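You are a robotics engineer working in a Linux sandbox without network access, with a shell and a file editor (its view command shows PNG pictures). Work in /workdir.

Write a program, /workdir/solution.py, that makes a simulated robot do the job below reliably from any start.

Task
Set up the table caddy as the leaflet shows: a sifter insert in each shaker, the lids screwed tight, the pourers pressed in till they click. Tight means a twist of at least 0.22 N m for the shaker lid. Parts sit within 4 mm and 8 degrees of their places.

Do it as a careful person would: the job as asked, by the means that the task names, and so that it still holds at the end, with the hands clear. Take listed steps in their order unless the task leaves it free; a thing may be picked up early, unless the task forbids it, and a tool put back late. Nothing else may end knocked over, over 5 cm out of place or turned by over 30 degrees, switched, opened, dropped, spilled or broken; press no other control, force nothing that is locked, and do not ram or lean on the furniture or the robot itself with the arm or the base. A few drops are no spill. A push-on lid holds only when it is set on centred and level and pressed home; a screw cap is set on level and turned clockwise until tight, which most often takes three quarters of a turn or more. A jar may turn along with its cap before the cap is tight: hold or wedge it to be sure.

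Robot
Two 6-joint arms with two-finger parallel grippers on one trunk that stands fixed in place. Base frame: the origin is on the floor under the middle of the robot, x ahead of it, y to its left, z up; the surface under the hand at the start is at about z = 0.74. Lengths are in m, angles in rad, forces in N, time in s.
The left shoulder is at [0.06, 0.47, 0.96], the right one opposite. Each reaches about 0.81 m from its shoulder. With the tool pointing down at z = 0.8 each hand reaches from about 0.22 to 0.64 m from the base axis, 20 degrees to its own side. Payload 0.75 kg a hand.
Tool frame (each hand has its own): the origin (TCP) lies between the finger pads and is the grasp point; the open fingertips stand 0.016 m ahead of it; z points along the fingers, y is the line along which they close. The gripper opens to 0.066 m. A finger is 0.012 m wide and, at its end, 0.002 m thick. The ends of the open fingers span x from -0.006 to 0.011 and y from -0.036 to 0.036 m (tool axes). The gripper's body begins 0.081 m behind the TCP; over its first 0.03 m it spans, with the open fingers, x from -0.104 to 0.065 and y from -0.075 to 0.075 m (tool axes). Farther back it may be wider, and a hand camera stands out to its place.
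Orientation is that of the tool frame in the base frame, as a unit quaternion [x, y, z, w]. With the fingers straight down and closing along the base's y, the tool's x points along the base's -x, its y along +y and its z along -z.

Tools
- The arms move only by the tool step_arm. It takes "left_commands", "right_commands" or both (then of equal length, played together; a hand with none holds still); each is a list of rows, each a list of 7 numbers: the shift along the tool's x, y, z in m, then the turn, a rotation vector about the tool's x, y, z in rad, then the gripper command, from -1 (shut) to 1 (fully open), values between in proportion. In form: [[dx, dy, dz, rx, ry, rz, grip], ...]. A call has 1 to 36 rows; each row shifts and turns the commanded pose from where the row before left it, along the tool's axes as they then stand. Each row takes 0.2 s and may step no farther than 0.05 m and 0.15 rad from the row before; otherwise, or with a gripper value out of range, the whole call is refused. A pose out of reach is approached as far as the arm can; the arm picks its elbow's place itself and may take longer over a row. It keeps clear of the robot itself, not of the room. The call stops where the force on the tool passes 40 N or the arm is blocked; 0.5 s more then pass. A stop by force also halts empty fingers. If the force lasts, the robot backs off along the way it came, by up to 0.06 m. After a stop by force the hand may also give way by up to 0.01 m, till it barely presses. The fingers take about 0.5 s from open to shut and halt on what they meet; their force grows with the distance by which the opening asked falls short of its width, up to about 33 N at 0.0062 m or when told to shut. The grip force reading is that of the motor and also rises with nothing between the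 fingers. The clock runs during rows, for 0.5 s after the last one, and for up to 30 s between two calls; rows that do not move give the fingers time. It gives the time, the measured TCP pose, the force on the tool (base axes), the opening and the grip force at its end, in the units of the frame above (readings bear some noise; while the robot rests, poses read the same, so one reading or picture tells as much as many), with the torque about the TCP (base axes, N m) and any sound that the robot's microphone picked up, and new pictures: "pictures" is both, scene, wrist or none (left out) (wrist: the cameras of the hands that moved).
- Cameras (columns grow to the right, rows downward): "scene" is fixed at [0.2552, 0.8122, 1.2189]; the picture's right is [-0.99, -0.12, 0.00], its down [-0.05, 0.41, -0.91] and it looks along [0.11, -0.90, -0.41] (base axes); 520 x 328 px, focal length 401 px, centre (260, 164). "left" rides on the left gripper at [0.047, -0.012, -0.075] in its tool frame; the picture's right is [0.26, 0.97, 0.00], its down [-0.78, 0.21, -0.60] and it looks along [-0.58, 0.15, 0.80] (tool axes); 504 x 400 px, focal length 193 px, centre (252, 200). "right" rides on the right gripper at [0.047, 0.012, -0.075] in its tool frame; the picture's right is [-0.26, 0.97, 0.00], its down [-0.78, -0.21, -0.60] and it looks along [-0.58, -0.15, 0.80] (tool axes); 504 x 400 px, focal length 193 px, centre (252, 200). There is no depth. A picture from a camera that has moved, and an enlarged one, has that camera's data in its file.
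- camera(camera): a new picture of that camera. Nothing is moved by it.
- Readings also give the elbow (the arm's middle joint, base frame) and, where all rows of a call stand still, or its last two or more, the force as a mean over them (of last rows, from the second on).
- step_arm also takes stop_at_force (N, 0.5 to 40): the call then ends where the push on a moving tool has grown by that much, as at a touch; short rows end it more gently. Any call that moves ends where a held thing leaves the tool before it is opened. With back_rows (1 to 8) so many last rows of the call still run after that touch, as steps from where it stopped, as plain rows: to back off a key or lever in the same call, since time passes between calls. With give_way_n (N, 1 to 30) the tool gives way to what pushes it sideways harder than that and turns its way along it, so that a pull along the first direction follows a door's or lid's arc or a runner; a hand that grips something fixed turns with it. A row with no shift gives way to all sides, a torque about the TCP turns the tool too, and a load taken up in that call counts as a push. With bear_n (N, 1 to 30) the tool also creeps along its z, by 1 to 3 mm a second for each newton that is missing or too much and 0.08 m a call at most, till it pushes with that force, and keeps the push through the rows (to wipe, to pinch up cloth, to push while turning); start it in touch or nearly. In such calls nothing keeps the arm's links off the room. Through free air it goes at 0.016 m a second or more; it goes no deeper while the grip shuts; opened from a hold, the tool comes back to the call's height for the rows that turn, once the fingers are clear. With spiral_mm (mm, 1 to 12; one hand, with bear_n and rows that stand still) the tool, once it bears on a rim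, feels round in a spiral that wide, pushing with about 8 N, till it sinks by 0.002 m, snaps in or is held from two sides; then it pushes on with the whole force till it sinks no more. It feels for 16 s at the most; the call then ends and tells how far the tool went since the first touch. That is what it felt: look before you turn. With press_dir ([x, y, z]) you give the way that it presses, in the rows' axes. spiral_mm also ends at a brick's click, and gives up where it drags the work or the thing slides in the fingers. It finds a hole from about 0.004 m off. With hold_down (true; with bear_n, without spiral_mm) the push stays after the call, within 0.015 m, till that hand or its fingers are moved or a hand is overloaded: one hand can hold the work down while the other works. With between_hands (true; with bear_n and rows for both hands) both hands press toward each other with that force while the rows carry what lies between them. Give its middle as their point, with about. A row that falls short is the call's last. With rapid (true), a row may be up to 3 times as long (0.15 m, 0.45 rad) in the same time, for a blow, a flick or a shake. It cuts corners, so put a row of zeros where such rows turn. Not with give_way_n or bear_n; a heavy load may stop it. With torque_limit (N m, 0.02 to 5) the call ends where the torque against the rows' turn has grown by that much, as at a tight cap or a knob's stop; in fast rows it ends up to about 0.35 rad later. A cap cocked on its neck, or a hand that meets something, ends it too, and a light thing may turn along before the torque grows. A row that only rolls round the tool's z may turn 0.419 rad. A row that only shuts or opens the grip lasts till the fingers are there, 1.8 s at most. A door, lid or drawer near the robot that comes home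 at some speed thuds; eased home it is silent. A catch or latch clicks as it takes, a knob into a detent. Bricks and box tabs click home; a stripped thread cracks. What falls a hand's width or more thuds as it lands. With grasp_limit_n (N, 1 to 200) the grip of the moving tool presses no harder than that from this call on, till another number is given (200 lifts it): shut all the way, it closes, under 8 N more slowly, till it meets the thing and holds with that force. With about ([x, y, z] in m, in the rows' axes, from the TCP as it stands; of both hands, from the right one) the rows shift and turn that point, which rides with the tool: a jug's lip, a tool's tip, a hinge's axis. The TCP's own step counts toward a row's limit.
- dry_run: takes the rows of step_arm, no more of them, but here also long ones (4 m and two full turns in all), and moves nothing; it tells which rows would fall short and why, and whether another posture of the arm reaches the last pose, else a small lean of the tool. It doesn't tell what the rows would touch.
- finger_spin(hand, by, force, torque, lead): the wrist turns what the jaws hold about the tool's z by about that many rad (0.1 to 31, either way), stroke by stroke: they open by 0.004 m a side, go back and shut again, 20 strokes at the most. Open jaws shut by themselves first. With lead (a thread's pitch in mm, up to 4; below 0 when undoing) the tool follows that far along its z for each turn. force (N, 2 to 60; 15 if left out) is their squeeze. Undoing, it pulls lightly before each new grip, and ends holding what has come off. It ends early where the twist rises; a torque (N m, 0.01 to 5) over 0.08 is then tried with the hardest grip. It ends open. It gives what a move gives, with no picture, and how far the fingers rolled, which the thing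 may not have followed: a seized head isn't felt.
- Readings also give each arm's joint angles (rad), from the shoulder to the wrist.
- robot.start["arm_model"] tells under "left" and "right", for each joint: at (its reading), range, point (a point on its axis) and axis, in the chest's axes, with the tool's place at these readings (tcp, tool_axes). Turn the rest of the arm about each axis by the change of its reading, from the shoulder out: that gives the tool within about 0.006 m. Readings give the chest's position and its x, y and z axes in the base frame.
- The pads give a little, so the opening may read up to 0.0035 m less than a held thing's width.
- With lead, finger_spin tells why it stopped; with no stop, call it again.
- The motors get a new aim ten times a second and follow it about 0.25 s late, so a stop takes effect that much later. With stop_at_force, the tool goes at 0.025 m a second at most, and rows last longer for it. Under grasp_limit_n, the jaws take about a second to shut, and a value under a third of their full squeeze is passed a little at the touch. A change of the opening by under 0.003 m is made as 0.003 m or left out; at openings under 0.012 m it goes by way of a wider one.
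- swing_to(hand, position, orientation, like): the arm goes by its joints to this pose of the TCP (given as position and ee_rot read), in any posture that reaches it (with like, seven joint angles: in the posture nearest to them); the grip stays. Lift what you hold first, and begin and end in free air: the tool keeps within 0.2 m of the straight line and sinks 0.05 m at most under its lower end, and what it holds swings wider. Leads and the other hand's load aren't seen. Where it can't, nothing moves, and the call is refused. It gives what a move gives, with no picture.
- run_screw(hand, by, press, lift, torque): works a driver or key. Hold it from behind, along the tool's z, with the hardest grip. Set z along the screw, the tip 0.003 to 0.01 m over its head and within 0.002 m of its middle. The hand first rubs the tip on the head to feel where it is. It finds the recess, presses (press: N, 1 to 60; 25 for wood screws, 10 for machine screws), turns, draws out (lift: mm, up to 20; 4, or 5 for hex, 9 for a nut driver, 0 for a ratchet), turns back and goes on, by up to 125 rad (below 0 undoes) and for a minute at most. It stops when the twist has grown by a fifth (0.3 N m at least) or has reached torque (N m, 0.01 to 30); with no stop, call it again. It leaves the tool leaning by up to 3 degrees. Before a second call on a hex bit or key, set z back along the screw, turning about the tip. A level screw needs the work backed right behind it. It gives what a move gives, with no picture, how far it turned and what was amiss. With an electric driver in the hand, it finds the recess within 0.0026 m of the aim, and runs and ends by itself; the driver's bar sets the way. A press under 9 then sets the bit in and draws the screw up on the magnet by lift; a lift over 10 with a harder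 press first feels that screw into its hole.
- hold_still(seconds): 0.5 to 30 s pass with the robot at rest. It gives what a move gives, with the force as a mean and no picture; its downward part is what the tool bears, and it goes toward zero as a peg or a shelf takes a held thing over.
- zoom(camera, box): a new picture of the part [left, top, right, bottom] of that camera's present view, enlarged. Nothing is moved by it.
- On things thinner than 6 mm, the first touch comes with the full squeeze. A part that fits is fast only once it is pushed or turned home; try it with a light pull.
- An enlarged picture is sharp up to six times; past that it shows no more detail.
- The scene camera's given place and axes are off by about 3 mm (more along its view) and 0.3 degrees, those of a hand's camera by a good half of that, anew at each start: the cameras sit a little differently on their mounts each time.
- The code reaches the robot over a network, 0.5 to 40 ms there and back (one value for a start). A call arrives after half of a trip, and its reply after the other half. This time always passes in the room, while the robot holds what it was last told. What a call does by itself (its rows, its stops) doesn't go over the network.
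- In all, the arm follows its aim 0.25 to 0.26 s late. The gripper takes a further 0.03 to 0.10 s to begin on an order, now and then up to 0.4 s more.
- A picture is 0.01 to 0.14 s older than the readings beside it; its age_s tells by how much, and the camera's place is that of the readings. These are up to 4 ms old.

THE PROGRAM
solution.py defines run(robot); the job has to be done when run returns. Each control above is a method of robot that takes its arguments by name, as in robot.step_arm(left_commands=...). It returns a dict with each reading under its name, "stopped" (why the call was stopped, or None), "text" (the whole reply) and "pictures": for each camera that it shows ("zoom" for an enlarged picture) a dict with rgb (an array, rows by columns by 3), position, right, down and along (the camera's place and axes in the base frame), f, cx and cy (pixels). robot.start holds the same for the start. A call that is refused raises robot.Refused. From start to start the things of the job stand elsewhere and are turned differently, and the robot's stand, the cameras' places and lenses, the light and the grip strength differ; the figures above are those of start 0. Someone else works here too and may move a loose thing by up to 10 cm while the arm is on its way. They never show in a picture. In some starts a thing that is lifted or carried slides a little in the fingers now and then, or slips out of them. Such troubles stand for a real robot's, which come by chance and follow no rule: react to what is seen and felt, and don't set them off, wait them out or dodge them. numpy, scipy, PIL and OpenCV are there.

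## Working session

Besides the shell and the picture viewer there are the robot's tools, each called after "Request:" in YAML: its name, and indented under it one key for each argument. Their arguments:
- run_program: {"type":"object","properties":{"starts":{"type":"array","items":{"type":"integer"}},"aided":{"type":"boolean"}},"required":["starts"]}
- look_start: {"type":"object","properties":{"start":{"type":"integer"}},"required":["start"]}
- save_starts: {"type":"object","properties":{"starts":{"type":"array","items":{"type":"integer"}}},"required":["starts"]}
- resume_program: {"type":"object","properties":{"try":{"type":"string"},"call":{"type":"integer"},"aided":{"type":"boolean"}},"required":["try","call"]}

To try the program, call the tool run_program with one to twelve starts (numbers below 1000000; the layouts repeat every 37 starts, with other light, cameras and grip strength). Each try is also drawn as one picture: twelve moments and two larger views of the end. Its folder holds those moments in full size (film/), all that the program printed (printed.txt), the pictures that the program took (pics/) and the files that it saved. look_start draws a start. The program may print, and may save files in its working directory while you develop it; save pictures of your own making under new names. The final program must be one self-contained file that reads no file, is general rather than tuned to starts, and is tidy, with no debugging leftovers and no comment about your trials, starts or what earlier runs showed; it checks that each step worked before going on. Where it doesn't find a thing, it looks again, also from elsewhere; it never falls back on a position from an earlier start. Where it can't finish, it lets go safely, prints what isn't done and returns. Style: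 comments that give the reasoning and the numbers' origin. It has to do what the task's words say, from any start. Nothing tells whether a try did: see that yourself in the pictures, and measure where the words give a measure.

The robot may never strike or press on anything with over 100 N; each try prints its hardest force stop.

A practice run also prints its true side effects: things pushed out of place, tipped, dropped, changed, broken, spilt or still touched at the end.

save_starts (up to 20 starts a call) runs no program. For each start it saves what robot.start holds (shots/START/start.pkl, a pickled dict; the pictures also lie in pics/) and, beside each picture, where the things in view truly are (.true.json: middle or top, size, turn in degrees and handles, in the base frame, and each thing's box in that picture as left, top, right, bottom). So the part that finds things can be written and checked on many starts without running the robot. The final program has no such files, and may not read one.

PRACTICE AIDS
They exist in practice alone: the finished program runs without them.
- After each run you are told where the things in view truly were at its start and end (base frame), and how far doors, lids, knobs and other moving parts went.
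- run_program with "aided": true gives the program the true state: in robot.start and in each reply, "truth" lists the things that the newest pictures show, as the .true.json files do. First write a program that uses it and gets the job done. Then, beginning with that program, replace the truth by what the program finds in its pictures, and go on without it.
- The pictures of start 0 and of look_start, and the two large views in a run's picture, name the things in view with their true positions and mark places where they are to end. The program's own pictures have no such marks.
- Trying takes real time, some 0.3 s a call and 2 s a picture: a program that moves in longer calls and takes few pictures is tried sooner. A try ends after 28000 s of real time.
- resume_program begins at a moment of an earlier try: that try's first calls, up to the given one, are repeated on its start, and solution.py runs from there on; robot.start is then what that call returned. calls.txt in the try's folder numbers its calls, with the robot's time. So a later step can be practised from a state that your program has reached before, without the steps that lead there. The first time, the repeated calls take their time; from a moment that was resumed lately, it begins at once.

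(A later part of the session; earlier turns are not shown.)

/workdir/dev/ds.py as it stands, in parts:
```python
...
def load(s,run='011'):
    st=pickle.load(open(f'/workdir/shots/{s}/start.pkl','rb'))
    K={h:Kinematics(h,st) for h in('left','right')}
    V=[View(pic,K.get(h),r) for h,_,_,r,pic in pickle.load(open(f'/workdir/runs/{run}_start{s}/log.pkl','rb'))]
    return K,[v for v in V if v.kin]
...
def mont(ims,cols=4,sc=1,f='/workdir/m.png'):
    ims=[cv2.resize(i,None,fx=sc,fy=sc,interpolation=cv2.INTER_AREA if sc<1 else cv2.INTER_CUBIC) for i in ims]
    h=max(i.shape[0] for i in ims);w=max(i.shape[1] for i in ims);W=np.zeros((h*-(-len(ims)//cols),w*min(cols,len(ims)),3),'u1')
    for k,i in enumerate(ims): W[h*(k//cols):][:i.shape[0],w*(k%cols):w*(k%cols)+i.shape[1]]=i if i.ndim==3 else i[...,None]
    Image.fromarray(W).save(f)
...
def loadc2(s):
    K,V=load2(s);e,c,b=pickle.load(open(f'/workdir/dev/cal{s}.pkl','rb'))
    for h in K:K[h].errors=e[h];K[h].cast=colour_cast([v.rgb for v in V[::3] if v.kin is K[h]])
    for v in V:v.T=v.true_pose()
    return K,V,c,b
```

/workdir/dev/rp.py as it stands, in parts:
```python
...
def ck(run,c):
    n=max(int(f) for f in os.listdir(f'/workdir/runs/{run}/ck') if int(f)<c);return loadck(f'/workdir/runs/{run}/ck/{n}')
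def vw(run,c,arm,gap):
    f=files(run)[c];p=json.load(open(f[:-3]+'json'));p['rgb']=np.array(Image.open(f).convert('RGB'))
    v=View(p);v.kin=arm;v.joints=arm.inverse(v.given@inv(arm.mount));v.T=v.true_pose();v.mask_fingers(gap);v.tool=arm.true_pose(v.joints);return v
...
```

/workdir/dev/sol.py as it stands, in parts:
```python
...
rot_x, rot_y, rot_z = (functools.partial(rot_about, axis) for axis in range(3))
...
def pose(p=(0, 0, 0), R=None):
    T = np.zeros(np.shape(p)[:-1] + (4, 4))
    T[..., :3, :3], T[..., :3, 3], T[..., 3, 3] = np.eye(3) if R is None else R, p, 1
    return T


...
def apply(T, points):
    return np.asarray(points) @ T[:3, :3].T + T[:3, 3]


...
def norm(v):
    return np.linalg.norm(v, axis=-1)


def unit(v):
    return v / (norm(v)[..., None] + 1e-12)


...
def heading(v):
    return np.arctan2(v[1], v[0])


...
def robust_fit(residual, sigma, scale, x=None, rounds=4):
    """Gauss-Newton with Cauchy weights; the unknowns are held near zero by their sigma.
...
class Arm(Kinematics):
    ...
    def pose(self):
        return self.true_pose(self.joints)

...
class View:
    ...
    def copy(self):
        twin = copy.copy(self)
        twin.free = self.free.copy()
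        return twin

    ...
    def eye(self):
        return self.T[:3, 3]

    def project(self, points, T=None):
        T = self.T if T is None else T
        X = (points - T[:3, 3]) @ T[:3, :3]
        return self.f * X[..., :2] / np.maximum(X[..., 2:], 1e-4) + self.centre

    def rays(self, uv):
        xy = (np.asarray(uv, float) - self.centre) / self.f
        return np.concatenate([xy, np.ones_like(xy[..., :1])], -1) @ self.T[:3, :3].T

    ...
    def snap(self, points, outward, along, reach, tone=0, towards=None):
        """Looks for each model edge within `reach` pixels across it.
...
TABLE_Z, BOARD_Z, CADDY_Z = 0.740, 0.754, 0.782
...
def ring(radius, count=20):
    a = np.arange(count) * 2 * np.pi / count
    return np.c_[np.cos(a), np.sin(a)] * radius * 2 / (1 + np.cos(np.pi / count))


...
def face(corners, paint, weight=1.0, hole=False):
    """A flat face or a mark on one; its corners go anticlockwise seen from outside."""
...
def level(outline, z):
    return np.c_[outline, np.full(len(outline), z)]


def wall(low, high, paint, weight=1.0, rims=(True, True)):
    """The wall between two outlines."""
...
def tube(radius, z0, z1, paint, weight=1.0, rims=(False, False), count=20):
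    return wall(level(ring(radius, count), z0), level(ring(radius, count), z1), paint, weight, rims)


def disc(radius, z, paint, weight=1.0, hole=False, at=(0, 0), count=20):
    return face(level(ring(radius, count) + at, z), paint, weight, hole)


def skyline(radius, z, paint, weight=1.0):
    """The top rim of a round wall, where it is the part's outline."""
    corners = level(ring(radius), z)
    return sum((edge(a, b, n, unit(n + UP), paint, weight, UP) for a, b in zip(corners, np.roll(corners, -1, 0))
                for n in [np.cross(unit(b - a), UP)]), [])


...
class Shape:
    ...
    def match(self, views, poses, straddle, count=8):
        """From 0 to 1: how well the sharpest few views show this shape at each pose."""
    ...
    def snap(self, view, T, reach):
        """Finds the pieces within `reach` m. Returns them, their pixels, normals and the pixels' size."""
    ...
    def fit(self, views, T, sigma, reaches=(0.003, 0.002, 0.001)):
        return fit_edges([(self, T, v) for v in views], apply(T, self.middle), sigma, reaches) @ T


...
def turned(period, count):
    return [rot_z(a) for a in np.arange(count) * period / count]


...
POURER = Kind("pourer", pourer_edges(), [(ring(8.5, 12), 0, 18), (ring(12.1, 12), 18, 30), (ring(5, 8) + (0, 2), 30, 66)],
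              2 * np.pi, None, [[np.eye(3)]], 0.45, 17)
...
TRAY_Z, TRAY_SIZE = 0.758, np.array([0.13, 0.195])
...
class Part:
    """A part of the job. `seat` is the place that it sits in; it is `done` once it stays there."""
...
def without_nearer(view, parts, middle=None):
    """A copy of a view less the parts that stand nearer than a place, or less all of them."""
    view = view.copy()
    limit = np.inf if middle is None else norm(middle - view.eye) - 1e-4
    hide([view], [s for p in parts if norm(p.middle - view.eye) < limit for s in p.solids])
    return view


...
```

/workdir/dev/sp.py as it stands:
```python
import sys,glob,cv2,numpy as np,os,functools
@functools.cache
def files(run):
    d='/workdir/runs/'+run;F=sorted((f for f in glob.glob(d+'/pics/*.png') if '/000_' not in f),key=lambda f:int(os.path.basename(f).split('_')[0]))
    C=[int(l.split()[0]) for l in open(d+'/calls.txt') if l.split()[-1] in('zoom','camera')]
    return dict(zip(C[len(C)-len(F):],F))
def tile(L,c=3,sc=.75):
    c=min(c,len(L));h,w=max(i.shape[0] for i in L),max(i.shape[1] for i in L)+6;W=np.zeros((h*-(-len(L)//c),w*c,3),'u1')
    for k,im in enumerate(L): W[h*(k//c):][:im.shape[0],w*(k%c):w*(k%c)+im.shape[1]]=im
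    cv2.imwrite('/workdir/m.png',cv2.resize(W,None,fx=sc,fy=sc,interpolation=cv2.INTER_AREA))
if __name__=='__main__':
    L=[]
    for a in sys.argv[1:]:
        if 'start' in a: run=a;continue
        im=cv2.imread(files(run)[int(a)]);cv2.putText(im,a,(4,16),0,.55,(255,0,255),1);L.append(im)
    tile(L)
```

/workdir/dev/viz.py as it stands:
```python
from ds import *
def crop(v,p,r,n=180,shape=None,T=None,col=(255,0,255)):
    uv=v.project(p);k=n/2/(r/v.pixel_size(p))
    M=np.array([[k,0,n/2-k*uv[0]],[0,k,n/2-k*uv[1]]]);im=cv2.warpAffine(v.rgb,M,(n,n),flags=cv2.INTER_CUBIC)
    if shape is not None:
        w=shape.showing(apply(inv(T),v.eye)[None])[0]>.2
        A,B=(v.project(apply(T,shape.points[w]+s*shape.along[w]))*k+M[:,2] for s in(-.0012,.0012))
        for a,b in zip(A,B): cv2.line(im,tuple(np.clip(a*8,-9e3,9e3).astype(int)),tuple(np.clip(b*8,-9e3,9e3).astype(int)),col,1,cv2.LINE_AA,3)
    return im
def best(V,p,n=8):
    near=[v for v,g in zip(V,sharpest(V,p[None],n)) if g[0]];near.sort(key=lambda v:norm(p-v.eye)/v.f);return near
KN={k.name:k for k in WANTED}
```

View /workdir/m.png

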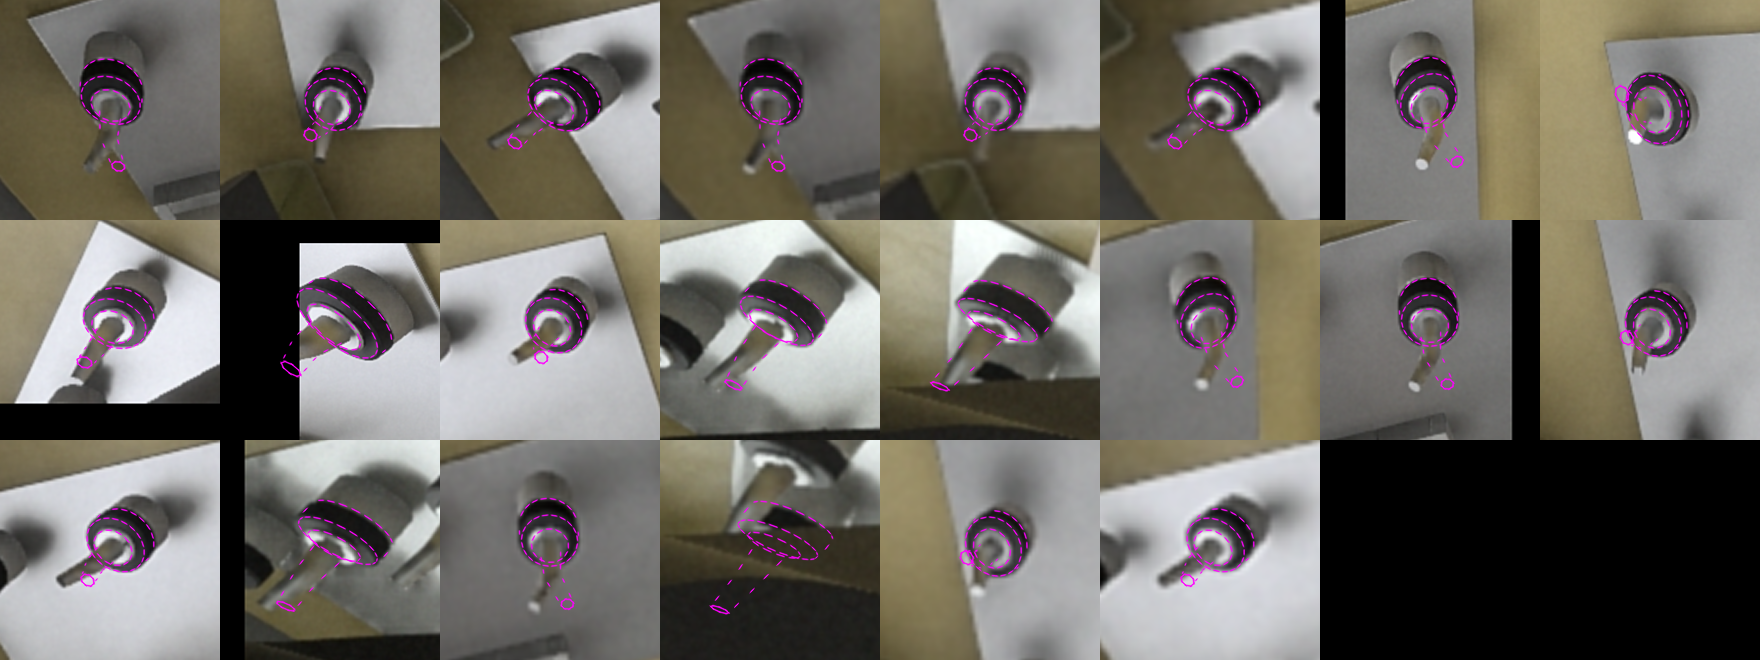

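```bash
cd /workdir/dev; export OMP_NUM_THREADS=1 OPENBLAS_NUM_THREADS=1; cat > t17.py <<'E'
from rp import *
def pourer(p):
    R,z0,z1,Rt,zt,Rc,zc,Rb,zk,Rk,oy,ztip,Rtip=p
    knee,tip=level(ring(Rk,8),zk),level(ring(Rtip,8)+(0,oy),ztip)
    return (tube(R,z0,z1,"black",1.0,(True,False))+disc(Rt,zt,"black")+disc(Rc,zc,"steel",count=12)+wall(level(ring(Rb,8),33),knee,"mirror",.5,(False,False))+wall(knee,tip,"mirror",.5,(False,False))+face(tip,"mirror"))
def lid(p):
    R,z0,z1,Rt,zt=p
    return tube(R,z0,z1,"black",1.0,(True,False))+disc(Rt,zt,"lid top")
def insert(p):
    R,z0,z1,Rt,zt,Rs,zs,Rp=p
    return tube(R,z0,z1,"white",0.3,(True,False))+disc(Rt,zt,"white",0.5)+skyline(Rs,zs,"white")+disc(2.4,zt,"black",4.0,count=6)+tube(Rp,0,3,"white",0.4,(True,False))
M={'pourer':(pourer,[12.1,18,26.5,11.5,27.5,7.6,30.3,4.2,48,3.2,6,66,2.3]),'lid':(lid,[23,0,19,22.7,19.7]),'insert':(insert,[18,7.4,12.5,17.7,13,17.8,12.9,15])}
name=sys.argv[1];fn,p0=M[name];p0=np.array(p0,float);I=[]
for s in map(int,sys.argv[2:]):
    K,V,c,b=loadc2(s);b_,c_,t,l,F=pickle.load(open(f'found{s}.pkl','rb'));parts=[Part(KN[n],T) for n,T in F]
    for q in parts:
        if q.kind.name==name and q.pose[2,2]>.99:
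            T=q.pose.copy();T[2,3]=min([TRAY_Z,BOARD_Z,TABLE_Z],key=lambda z:abs(z-T[2,3]))
            if name=='pourer': T[:3,:3]=t[:3,:3]@rot_z(-np.pi/2)
            I.append([T,[without_nearer(v,parts,q.middle) for v in best(V,q.middle,6)[:6]]])
    del V
p=p0.copy();n=len(p)
for reach in(.002,.0015,.001,.001):
    S=Shape(fn(p));D=[(Shape(fn(p+.01*e)).points-S.points)/.01 for e in np.eye(n)];D=np.array(D);E=[]
    for it in I:
        it[0]=S.fit(it[1],it[0],[.002,.002,1e-5,1e-5,1e-5,.2 if name=='pourer' else 1e-5],(reach,))
        for v in it[1]:
            P,uv,no,size=S.snap(v,it[0],reach)
            if len(P): E.append((v,it[0],norm(P[:,None]-S.points).argmin(1),uv,no,size))
    def res(x):
        P=S.points+np.tensordot(x,D,1)
        return np.concatenate([((v.project(apply(T,P[k]))-uv)*no).sum(1)*size for v,T,k,uv,no,size in E])
    x,r,C=robust_fit(res,np.full(n,1.),reach/2);p+=x;print(p.round(1),np.sqrt(np.diag(C)).round(2),np.median(abs(r))*1e3)
if name=='pourer': print([round(np.degrees(heading(T[:,1]))) for T,_ in I])
L=[crop(v,T[:3,3]+S.middle,.04 if name=='pourer' else .03,220,Shape(fn(p)),T) for T,vs in I[::2][:4] for v in vs];mont(L,8)
E
python3 t17.py lid 46 71 73 61; python3 t17.py insert 46 71 73 61;python3 t17.py pourer 46 71 73 61
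```

```text
[22.5  0.6 19.  22.3 19.3] [0.05 0.14 1.   0.03 0.07] 0.4237569080187975
[22.4  0.7 19.  22.3 19.4] [0.04 0.11 1.   0.02 0.05] 0.3858840932109105
[22.4  0.8 19.  22.3 19.5] [0.03 0.08 1.   0.02 0.04] 0.3752747943085689
[22.4  0.8 19.  22.3 19.5] [0.03 0.08 1.   0.02 0.04] 0.3721593866986148
[17.9  6.8 12.5 18.4 12.1 18.1 12.5 14.7] [0.07 0.17 1.   0.03 0.06 0.06 0.15 0.07] 0.41242339292309466
[17.9  6.6 12.5 18.4 12.  18.2 12.3 14.5] [0.05 0.13 1.   0.02 0.05 0.05 0.12 0.05] 0.39248622165519426
[17.9  6.5 12.5 18.4 12.  18.2 12.3 14.4] [0.04 0.1  1.   0.02 0.04 0.03 0.09 0.04] 0.382704569247645
[17.9  6.5 12.5 18.4 12.  18.2 12.3 14.3] [0.04 0.1  1.   0.02 0.04 0.03 0.09 0.04] 0.3758985662182866
[12.3 18.4 26.5 12.5 26.9  7.8 30.1  4.5 49.3  3.1  5.6 66.1  2.5] [0.07 0.14 1.   0.04 0.09 0.04 0.09 0.13 0.51 0.11 0.12 0.19 0.09] 0.5334174372583491
[12.3 18.5 26.5 12.9 25.9  7.8 30.2  4.4 50.5  3.1  5.6 66.   2.6] [0.05 0.11 1.   0.03 0.07 0.03 0.07 0.1  0.44 0.09 0.09 0.15 0.07] 0.5171095331328018
[12.3 18.5 26.5 13.  25.5  7.9 30.2  4.3 51.4  3.2  5.6 65.9  2.6] [0.04 0.08 1.   0.02 0.06 0.03 0.05 0.07 0.33 0.07 0.07 0.11 0.05] 0.5180995569154822
[12.3 18.5 26.5 13.  25.2  7.8 30.1  4.3 52.2  3.2  5.6 65.6  2.6] [0.04 0.08 1.   0.02 0.06 0.03 0.05 0.07 0.32 0.06 0.07 0.11 0.05] 0.5292033923082221
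[29, 9, 1, 10, -18, -4, 18, -12, 7, 20, 18, 0]
```

View /workdir/m.png

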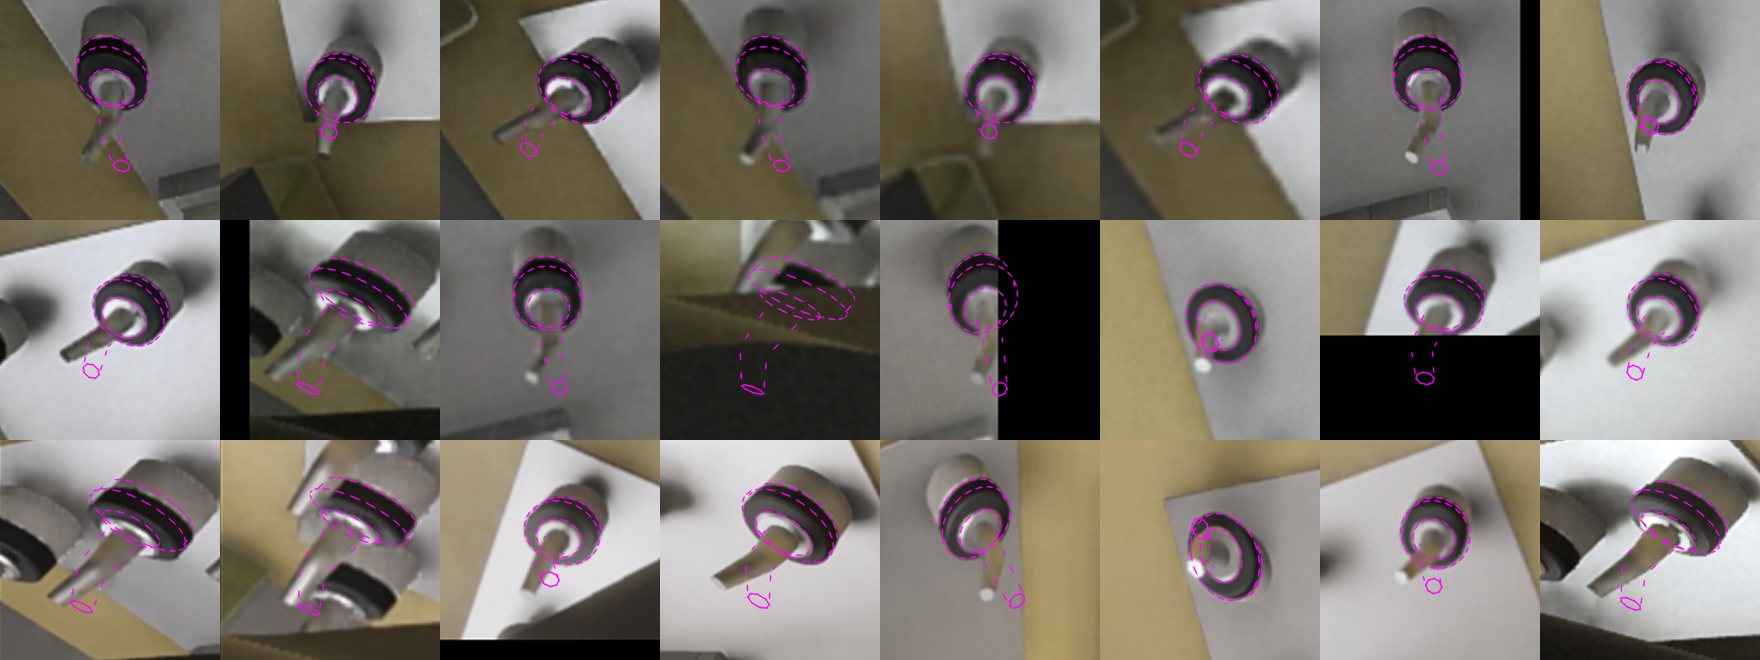

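```bash
cd /workdir/dev; export OMP_NUM_THREADS=1 OPENBLAS_NUM_THREADS=1; cat > t16.py <<'E'
from rp import *
def tri(V,UV):
    A=np.zeros((3,3));b=np.zeros(3)
    for v,uv in zip(V,UV):
        d=unit(v.rays(np.array(uv)/.9));M=np.eye(3)-np.outer(d,d);A+=M;b+=M@v.eye
    p=np.linalg.solve(A,b);return p,[round(norm(v.project(p)-np.array(uv)/.9),1) for v,uv in zip(V,UV)]
for run,cs,tips,caps in(('037_start46',[2480,2483,2508,2511],[(256,233),(255,244),(212,211),(204,232)],[(227,173),(224,175),(230,175),(224,178)]),('037_start71',[2697,2700,2739,2742],[(254,244),(256,254),(182,172),(172,192)],[(227,174),(227,171),(234,177),(228,178)])):
    V=[vw(run,c,ck(run,c).arms[1],.038) for c in cs]
    print(tri(V,tips),tri(V,caps))
E
python3 t16.py; ls /workdir/runs/03[0-3]_start5/ ; ls /workdir/*.png /workdir/runs/00*/*.png | head -30
```

```text
(array([ 0.372, -0.291,  0.82 ]), [np.float64(4.1), np.float64(3.9), np.float64(2.6), np.float64(5.2)]) (array([ 0.374, -0.283,  0.789]), [np.float64(2.3), np.float64(2.0), np.float64(1.9), np.float64(1.3)])
(array([ 0.379, -0.237,  0.821]), [np.float64(3.1), np.float64(3.1), np.float64(3.5), np.float64(3.0)]) (array([ 0.379, -0.228,  0.788]), [np.float64(5.4), np.float64(4.9), np.float64(5.9), np.float64(4.3)])
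/workdir/runs/030_start5/:
calls.txt
film
film.png
pics
printed.txt
solution.py

/workdir/runs/031_start5/:
calls.txt
film
film.png
log.pkl
pics
printed.txt
solution.py

/workdir/runs/032_start5/:
calls.txt
film
film.png
log.pkl
pics
printed.txt
solution.py

/workdir/runs/033_start5/:
calls.txt
film
film.png
log.pkl
pics
printed.txt
solution.py
/workdir/m.png
/workdir/m2.png
/workdir/runs/003_start0/film.png
/workdir/runs/004_start0/film.png
/workdir/runs/005_start0/film.png
/workdir/runs/005_start19/film.png
/workdir/runs/005_start4/film.png
/workdir/runs/006_start0/film.png
/workdir/runs/006_start13/film.png
/workdir/runs/006_start22/film.png
/workdir/runs/006_start6/film.png
/workdir/runs/007_start22/film.png
/workdir/runs/008_start0/film.png
/workdir/runs/009_start0/film.png
```

```bash
cd /workdir/dev; export OMP_NUM_THREADS=1 OPENBLAS_NUM_THREADS=1; cat > t18.py <<'E'
from rp import *
def pourer(p):
    R,z0,z1,Rt,zt,Rc,zc,Rb,zk,Rk,oy,ztip,Rtip=p
    knee,tip=level(ring(Rk,8),zk),level(ring(Rtip,8)+(0,oy),ztip)
    return (tube(R,z0,z1,"black",1.0,(True,False))+disc(Rt,zt,"black")+disc(Rc,zc,"steel",count=12)+wall(level(ring(Rb,8),33),knee,"mirror",.5,(False,False))+wall(knee,tip,"mirror",.5,(False,False))+face(tip,"mirror"))
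S=Shape(pourer([12.3,18.4,26.5,12,27.5,7.8,30.2,4.3,47,3.3,8.5,62.5,2.5]));L=[]
for s in STARTS2:
    K,V,c,b=loadc2(s);b_,c_,t,l,F=pickle.load(open(f'found{s}.pkl','rb'));parts=[Part(KN[n],T) for n,T in F];o=[]
    for q in parts:
        if q.kind is POURER:
            vs=[without_nearer(v,parts,q.middle) for v in best(V,q.middle,8)[:8]]
            P=np.array([q.pose@pose(R=R) for R in turned(2*np.pi,72)]);m=S.match(vs,P,.0015);T=P[m.argmax()]
            T=S.fit(vs,T,[.002,.002,.001,1e-5,1e-5,.2],(.0015,.001))
            o.append((round(np.degrees(heading(T[:,1]))),round(m.max(),2),round(np.median(m),2)))
    L+=[crop(v,T[:3,3]+S.middle,.04,150,S,T) for v in vs[:3]]
    print(s,'caddy back',round(np.degrees(heading(c[:,1]))),'tray',round(np.degrees(heading(t[:,0]))),*[tuple(map(float,x)) for x in o],flush=True)
mont(L,12)
E
python3 t18.py
```

```text
37 caddy back 0 tray -2 (-89.0, 0.66, 0.59) (-89.0, 0.61, 0.56) (-90.0, 0.63, 0.57)
40 caddy back 1 tray 2 (-90.0, 0.7, 0.65) (-89.0, 0.67, 0.62) (-88.0, 0.65, 0.6)
45 caddy back 102 tray 2 (-87.0, 0.63, 0.6) (-88.0, 0.61, 0.57) (-89.0, 0.61, 0.57)
46 caddy back -1 tray 2 (-86.0, 0.68, 0.62) (-90.0, 0.67, 0.62) (-93.0, 0.66, 0.6)
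51 caddy back 0 tray 2 (-93.0, 0.64, 0.6) (-85.0, 0.61, 0.57) (-91.0, 0.65, 0.59)
57 caddy back 90 tray 0 (-86.0, 0.67, 0.63) (-88.0, 0.66, 0.61) (-90.0, 0.65, 0.61)
61 caddy back 0 tray 2 (-87.0, 0.68, 0.64) (-89.0, 0.63, 0.58) (-86.0, 0.62, 0.59)
62 caddy back -92 tray -2 (-93.0, 0.64, 0.59) (-93.0, 0.65, 0.6) (-96.0, 0.64, 0.58)
64 caddy back 0 tray 2 (-91.0, 0.63, 0.58) (-89.0, 0.6, 0.57) (-91.0, 0.59, 0.54)
65 caddy back 0 tray 2 (-92.0, 0.65, 0.62) (-91.0, 0.69, 0.64) (-89.0, 0.51, 0.47)
71 caddy back 0 tray 2 (-88.0, 0.66, 0.61) (-89.0, 0.67, 0.62) (-89.0, 0.67, 0.62)
73 caddy back 1 tray 2 (-89.0, 0.67, 0.62) (-89.0, 0.69, 0.62) (-92.0, 0.64, 0.6)
```

View /workdir/m.png

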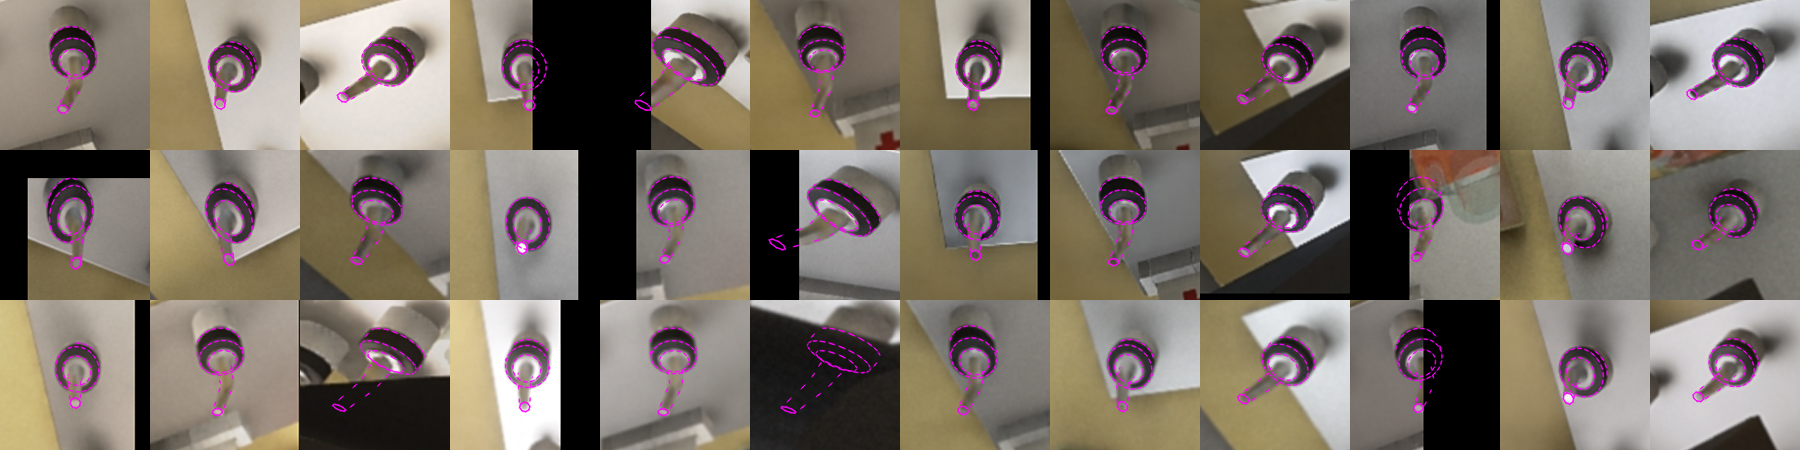

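```bash
cd /workdir; ls runs/003_start0/pics runs/004_start0/pics runs/008_start0/pics runs/009_start0/pics | grep png | tr '\n' ' '; cat runs/004_start0/calls.txt | head -30
```

```text
000_left.png 000_right.png 000_scene.png 001_zoom.png 002_zoom.png 003_zoom.png 004_zoom.png 005_zoom.png 006_zoom.png 007_zoom.png 008_zoom.png 000_left.png 000_right.png 000_scene.png 030_right.png 031_zoom.png 032_zoom.png 033_scene.png 000_left.png 000_right.png 000_scene.png 002_left.png 003_zoom.png 004_zoom.png 005_zoom.png 006_zoom.png 007_zoom.png 008_zoom.png 009_zoom.png 010_zoom.png 011_zoom.png 000_left.png 000_right.png 000_scene.png 004_right.png 006_zoom.png 007_zoom.png 008_zoom.png 009_zoom.png 010_zoom.png 011_zoom.png 016_right.png 017_zoom.png 018_zoom.png 022_right.png 023_zoom.png 030_left.png 031_zoom.png 037_left.png 038_zoom.png 039_zoom.png 1 0.9 s step_arm
2 1.9 s step_arm
3 3.0 s step_arm
4 4.0 s step_arm
5 4.7 s step_arm
6 5.5 s step_arm
7 6.3 s step_arm
8 7.0 s step_arm
9 7.8 s step_arm
10 8.5 s step_arm
11 9.3 s step_arm
12 10.1 s step_arm
13 10.8 s step_arm
14 11.6 s step_arm
15 12.3 s step_arm
16 13.1 s step_arm
17 13.8 s step_arm
18 14.5 s step_arm
19 15.3 s step_arm
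20 16.0 s step_arm
21 16.7 s step_arm
22 17.5 s step_arm
23 18.2 s step_arm
24 19.0 s step_arm
25 19.0 s dry_run
26 20.6 s swing_to
27 20.7 s camera
28 20.7 s zoom
29 20.8 s zoom
30 20.8 s camera
```

```bash
cd /workdir; python3 - <<'E'
import cv2,sys
sys.path.insert(0,'dev')
from sp import tile
L=[cv2.imread(f'runs/008_start0/pics/{k:03d}_zoom.png') for k in range(3,12)]
tile(L,3,1.1)
E
```

```text
(no output)
```

View /workdir/m.png

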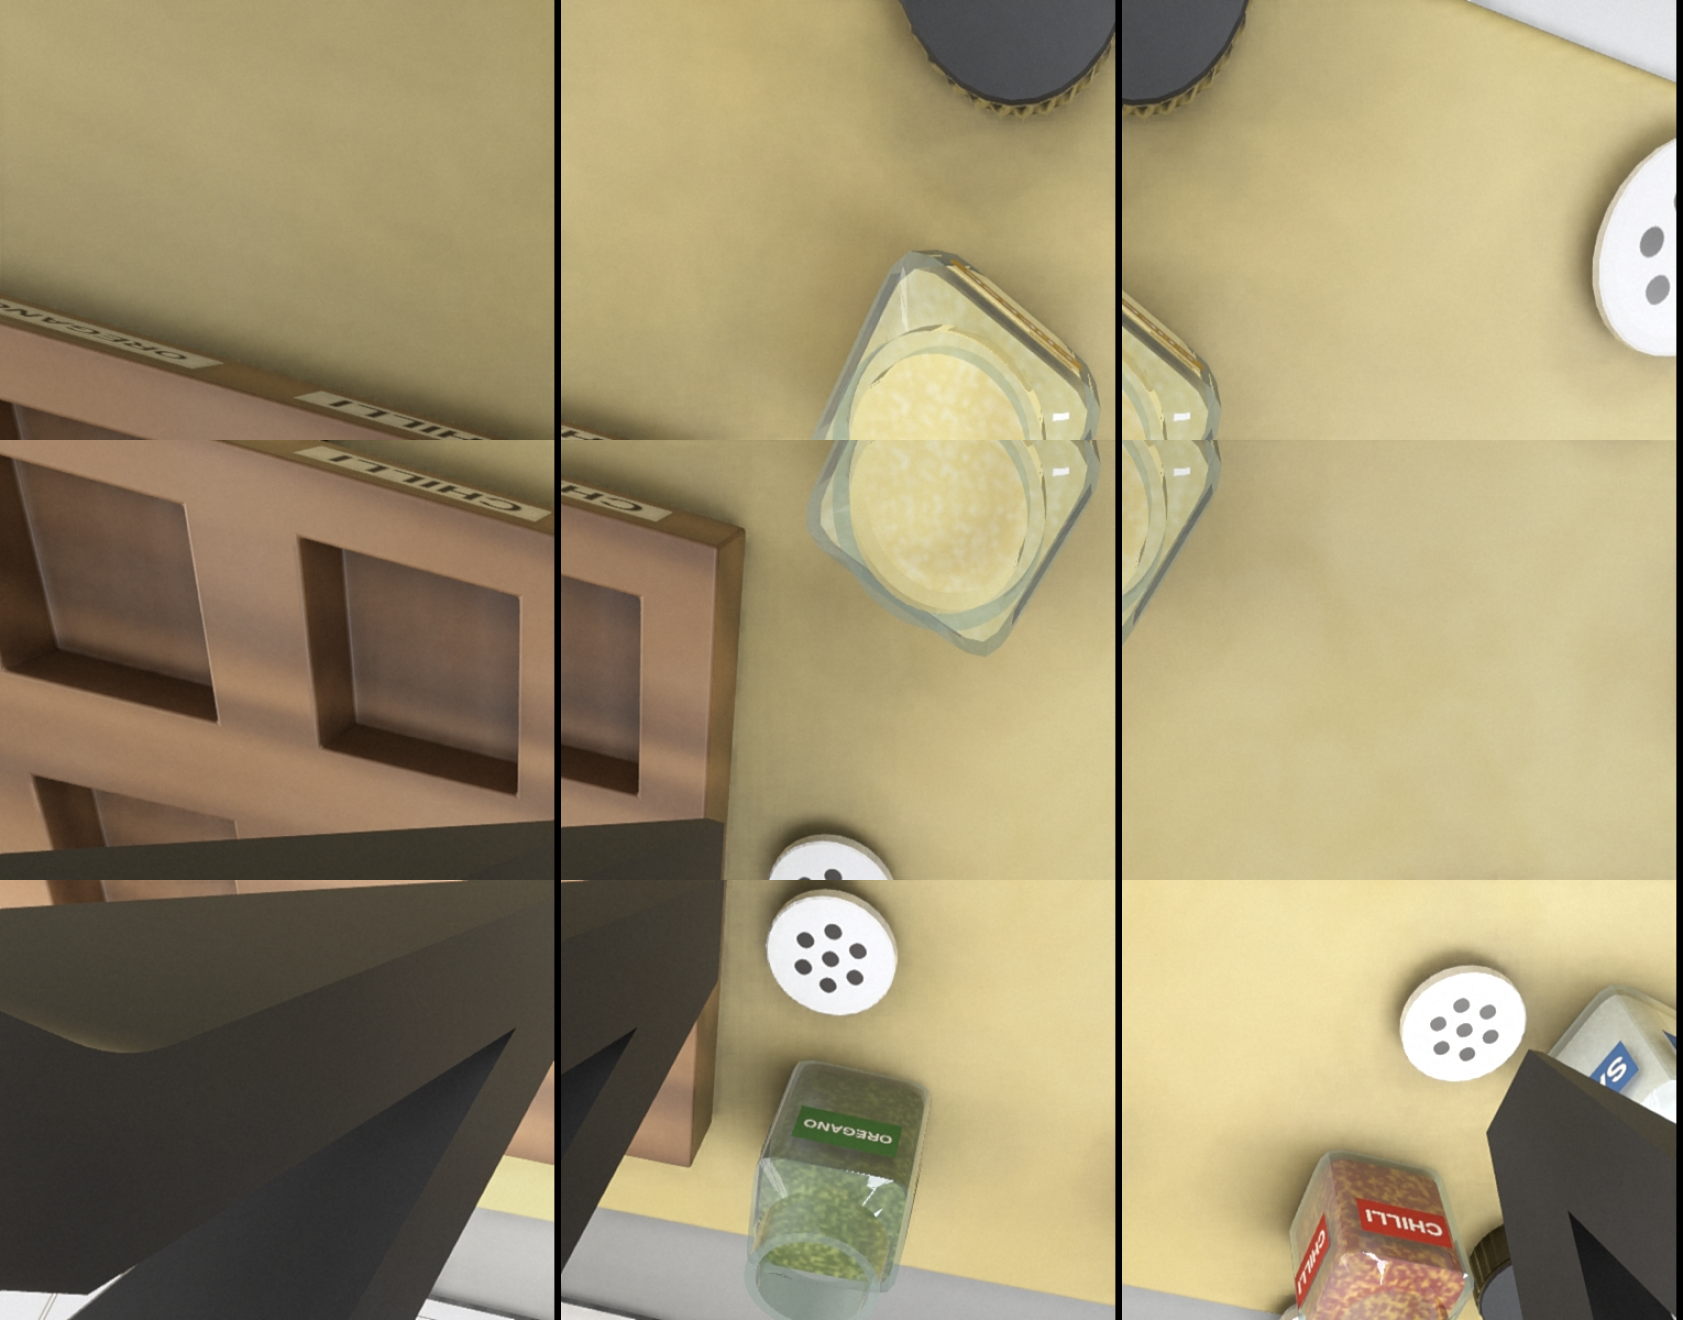

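```bash
cd /workdir; python3 - <<'E'
import cv2,sys
sys.path.insert(0,'dev')
from sp import tile
L=[cv2.imread(f) for f in ['runs/004_start0/pics/031_zoom.png','runs/004_start0/pics/032_zoom.png']]+[cv2.imread(f'runs/009_start0/pics/{k:03d}_zoom.png') for k in range(6,12)]
tile(L,4,.6)
E
```

```text
(no output)
```

View /workdir/m.png

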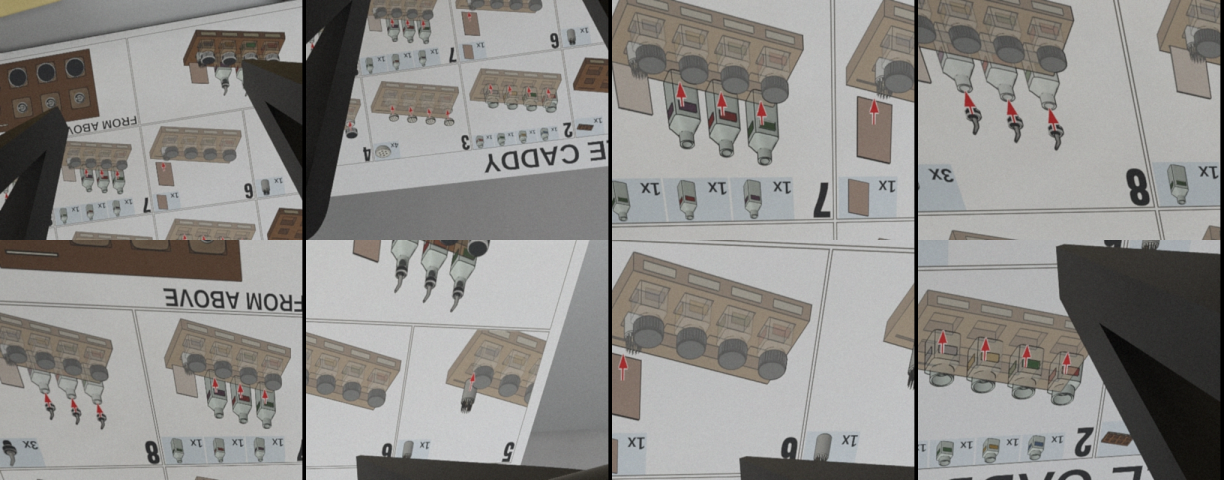

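```bash
cd /workdir; python3 - <<'E'
import cv2,sys
sys.path.insert(0,'dev')
from sp import tile
a=cv2.imread('runs/004_start0/pics/031_zoom.png')[::-1,::-1]
L=[cv2.resize(a[170:360,250:504],None,fx=3,fy=3,interpolation=cv2.INTER_CUBIC),cv2.resize(cv2.imread('runs/009_start0/pics/007_zoom.png')[::-1,::-1][100:390,200:504],None,fx=2,fy=2,interpolation=cv2.INTER_CUBIC),cv2.resize(cv2.imread('runs/009_start0/pics/009_zoom.png')[::-1,::-1][220:400,150:450],None,fx=2.5,fy=2.5,interpolation=cv2.INTER_CUBIC)]
tile(L,3,.8)
E
```

```text
(no output)
```

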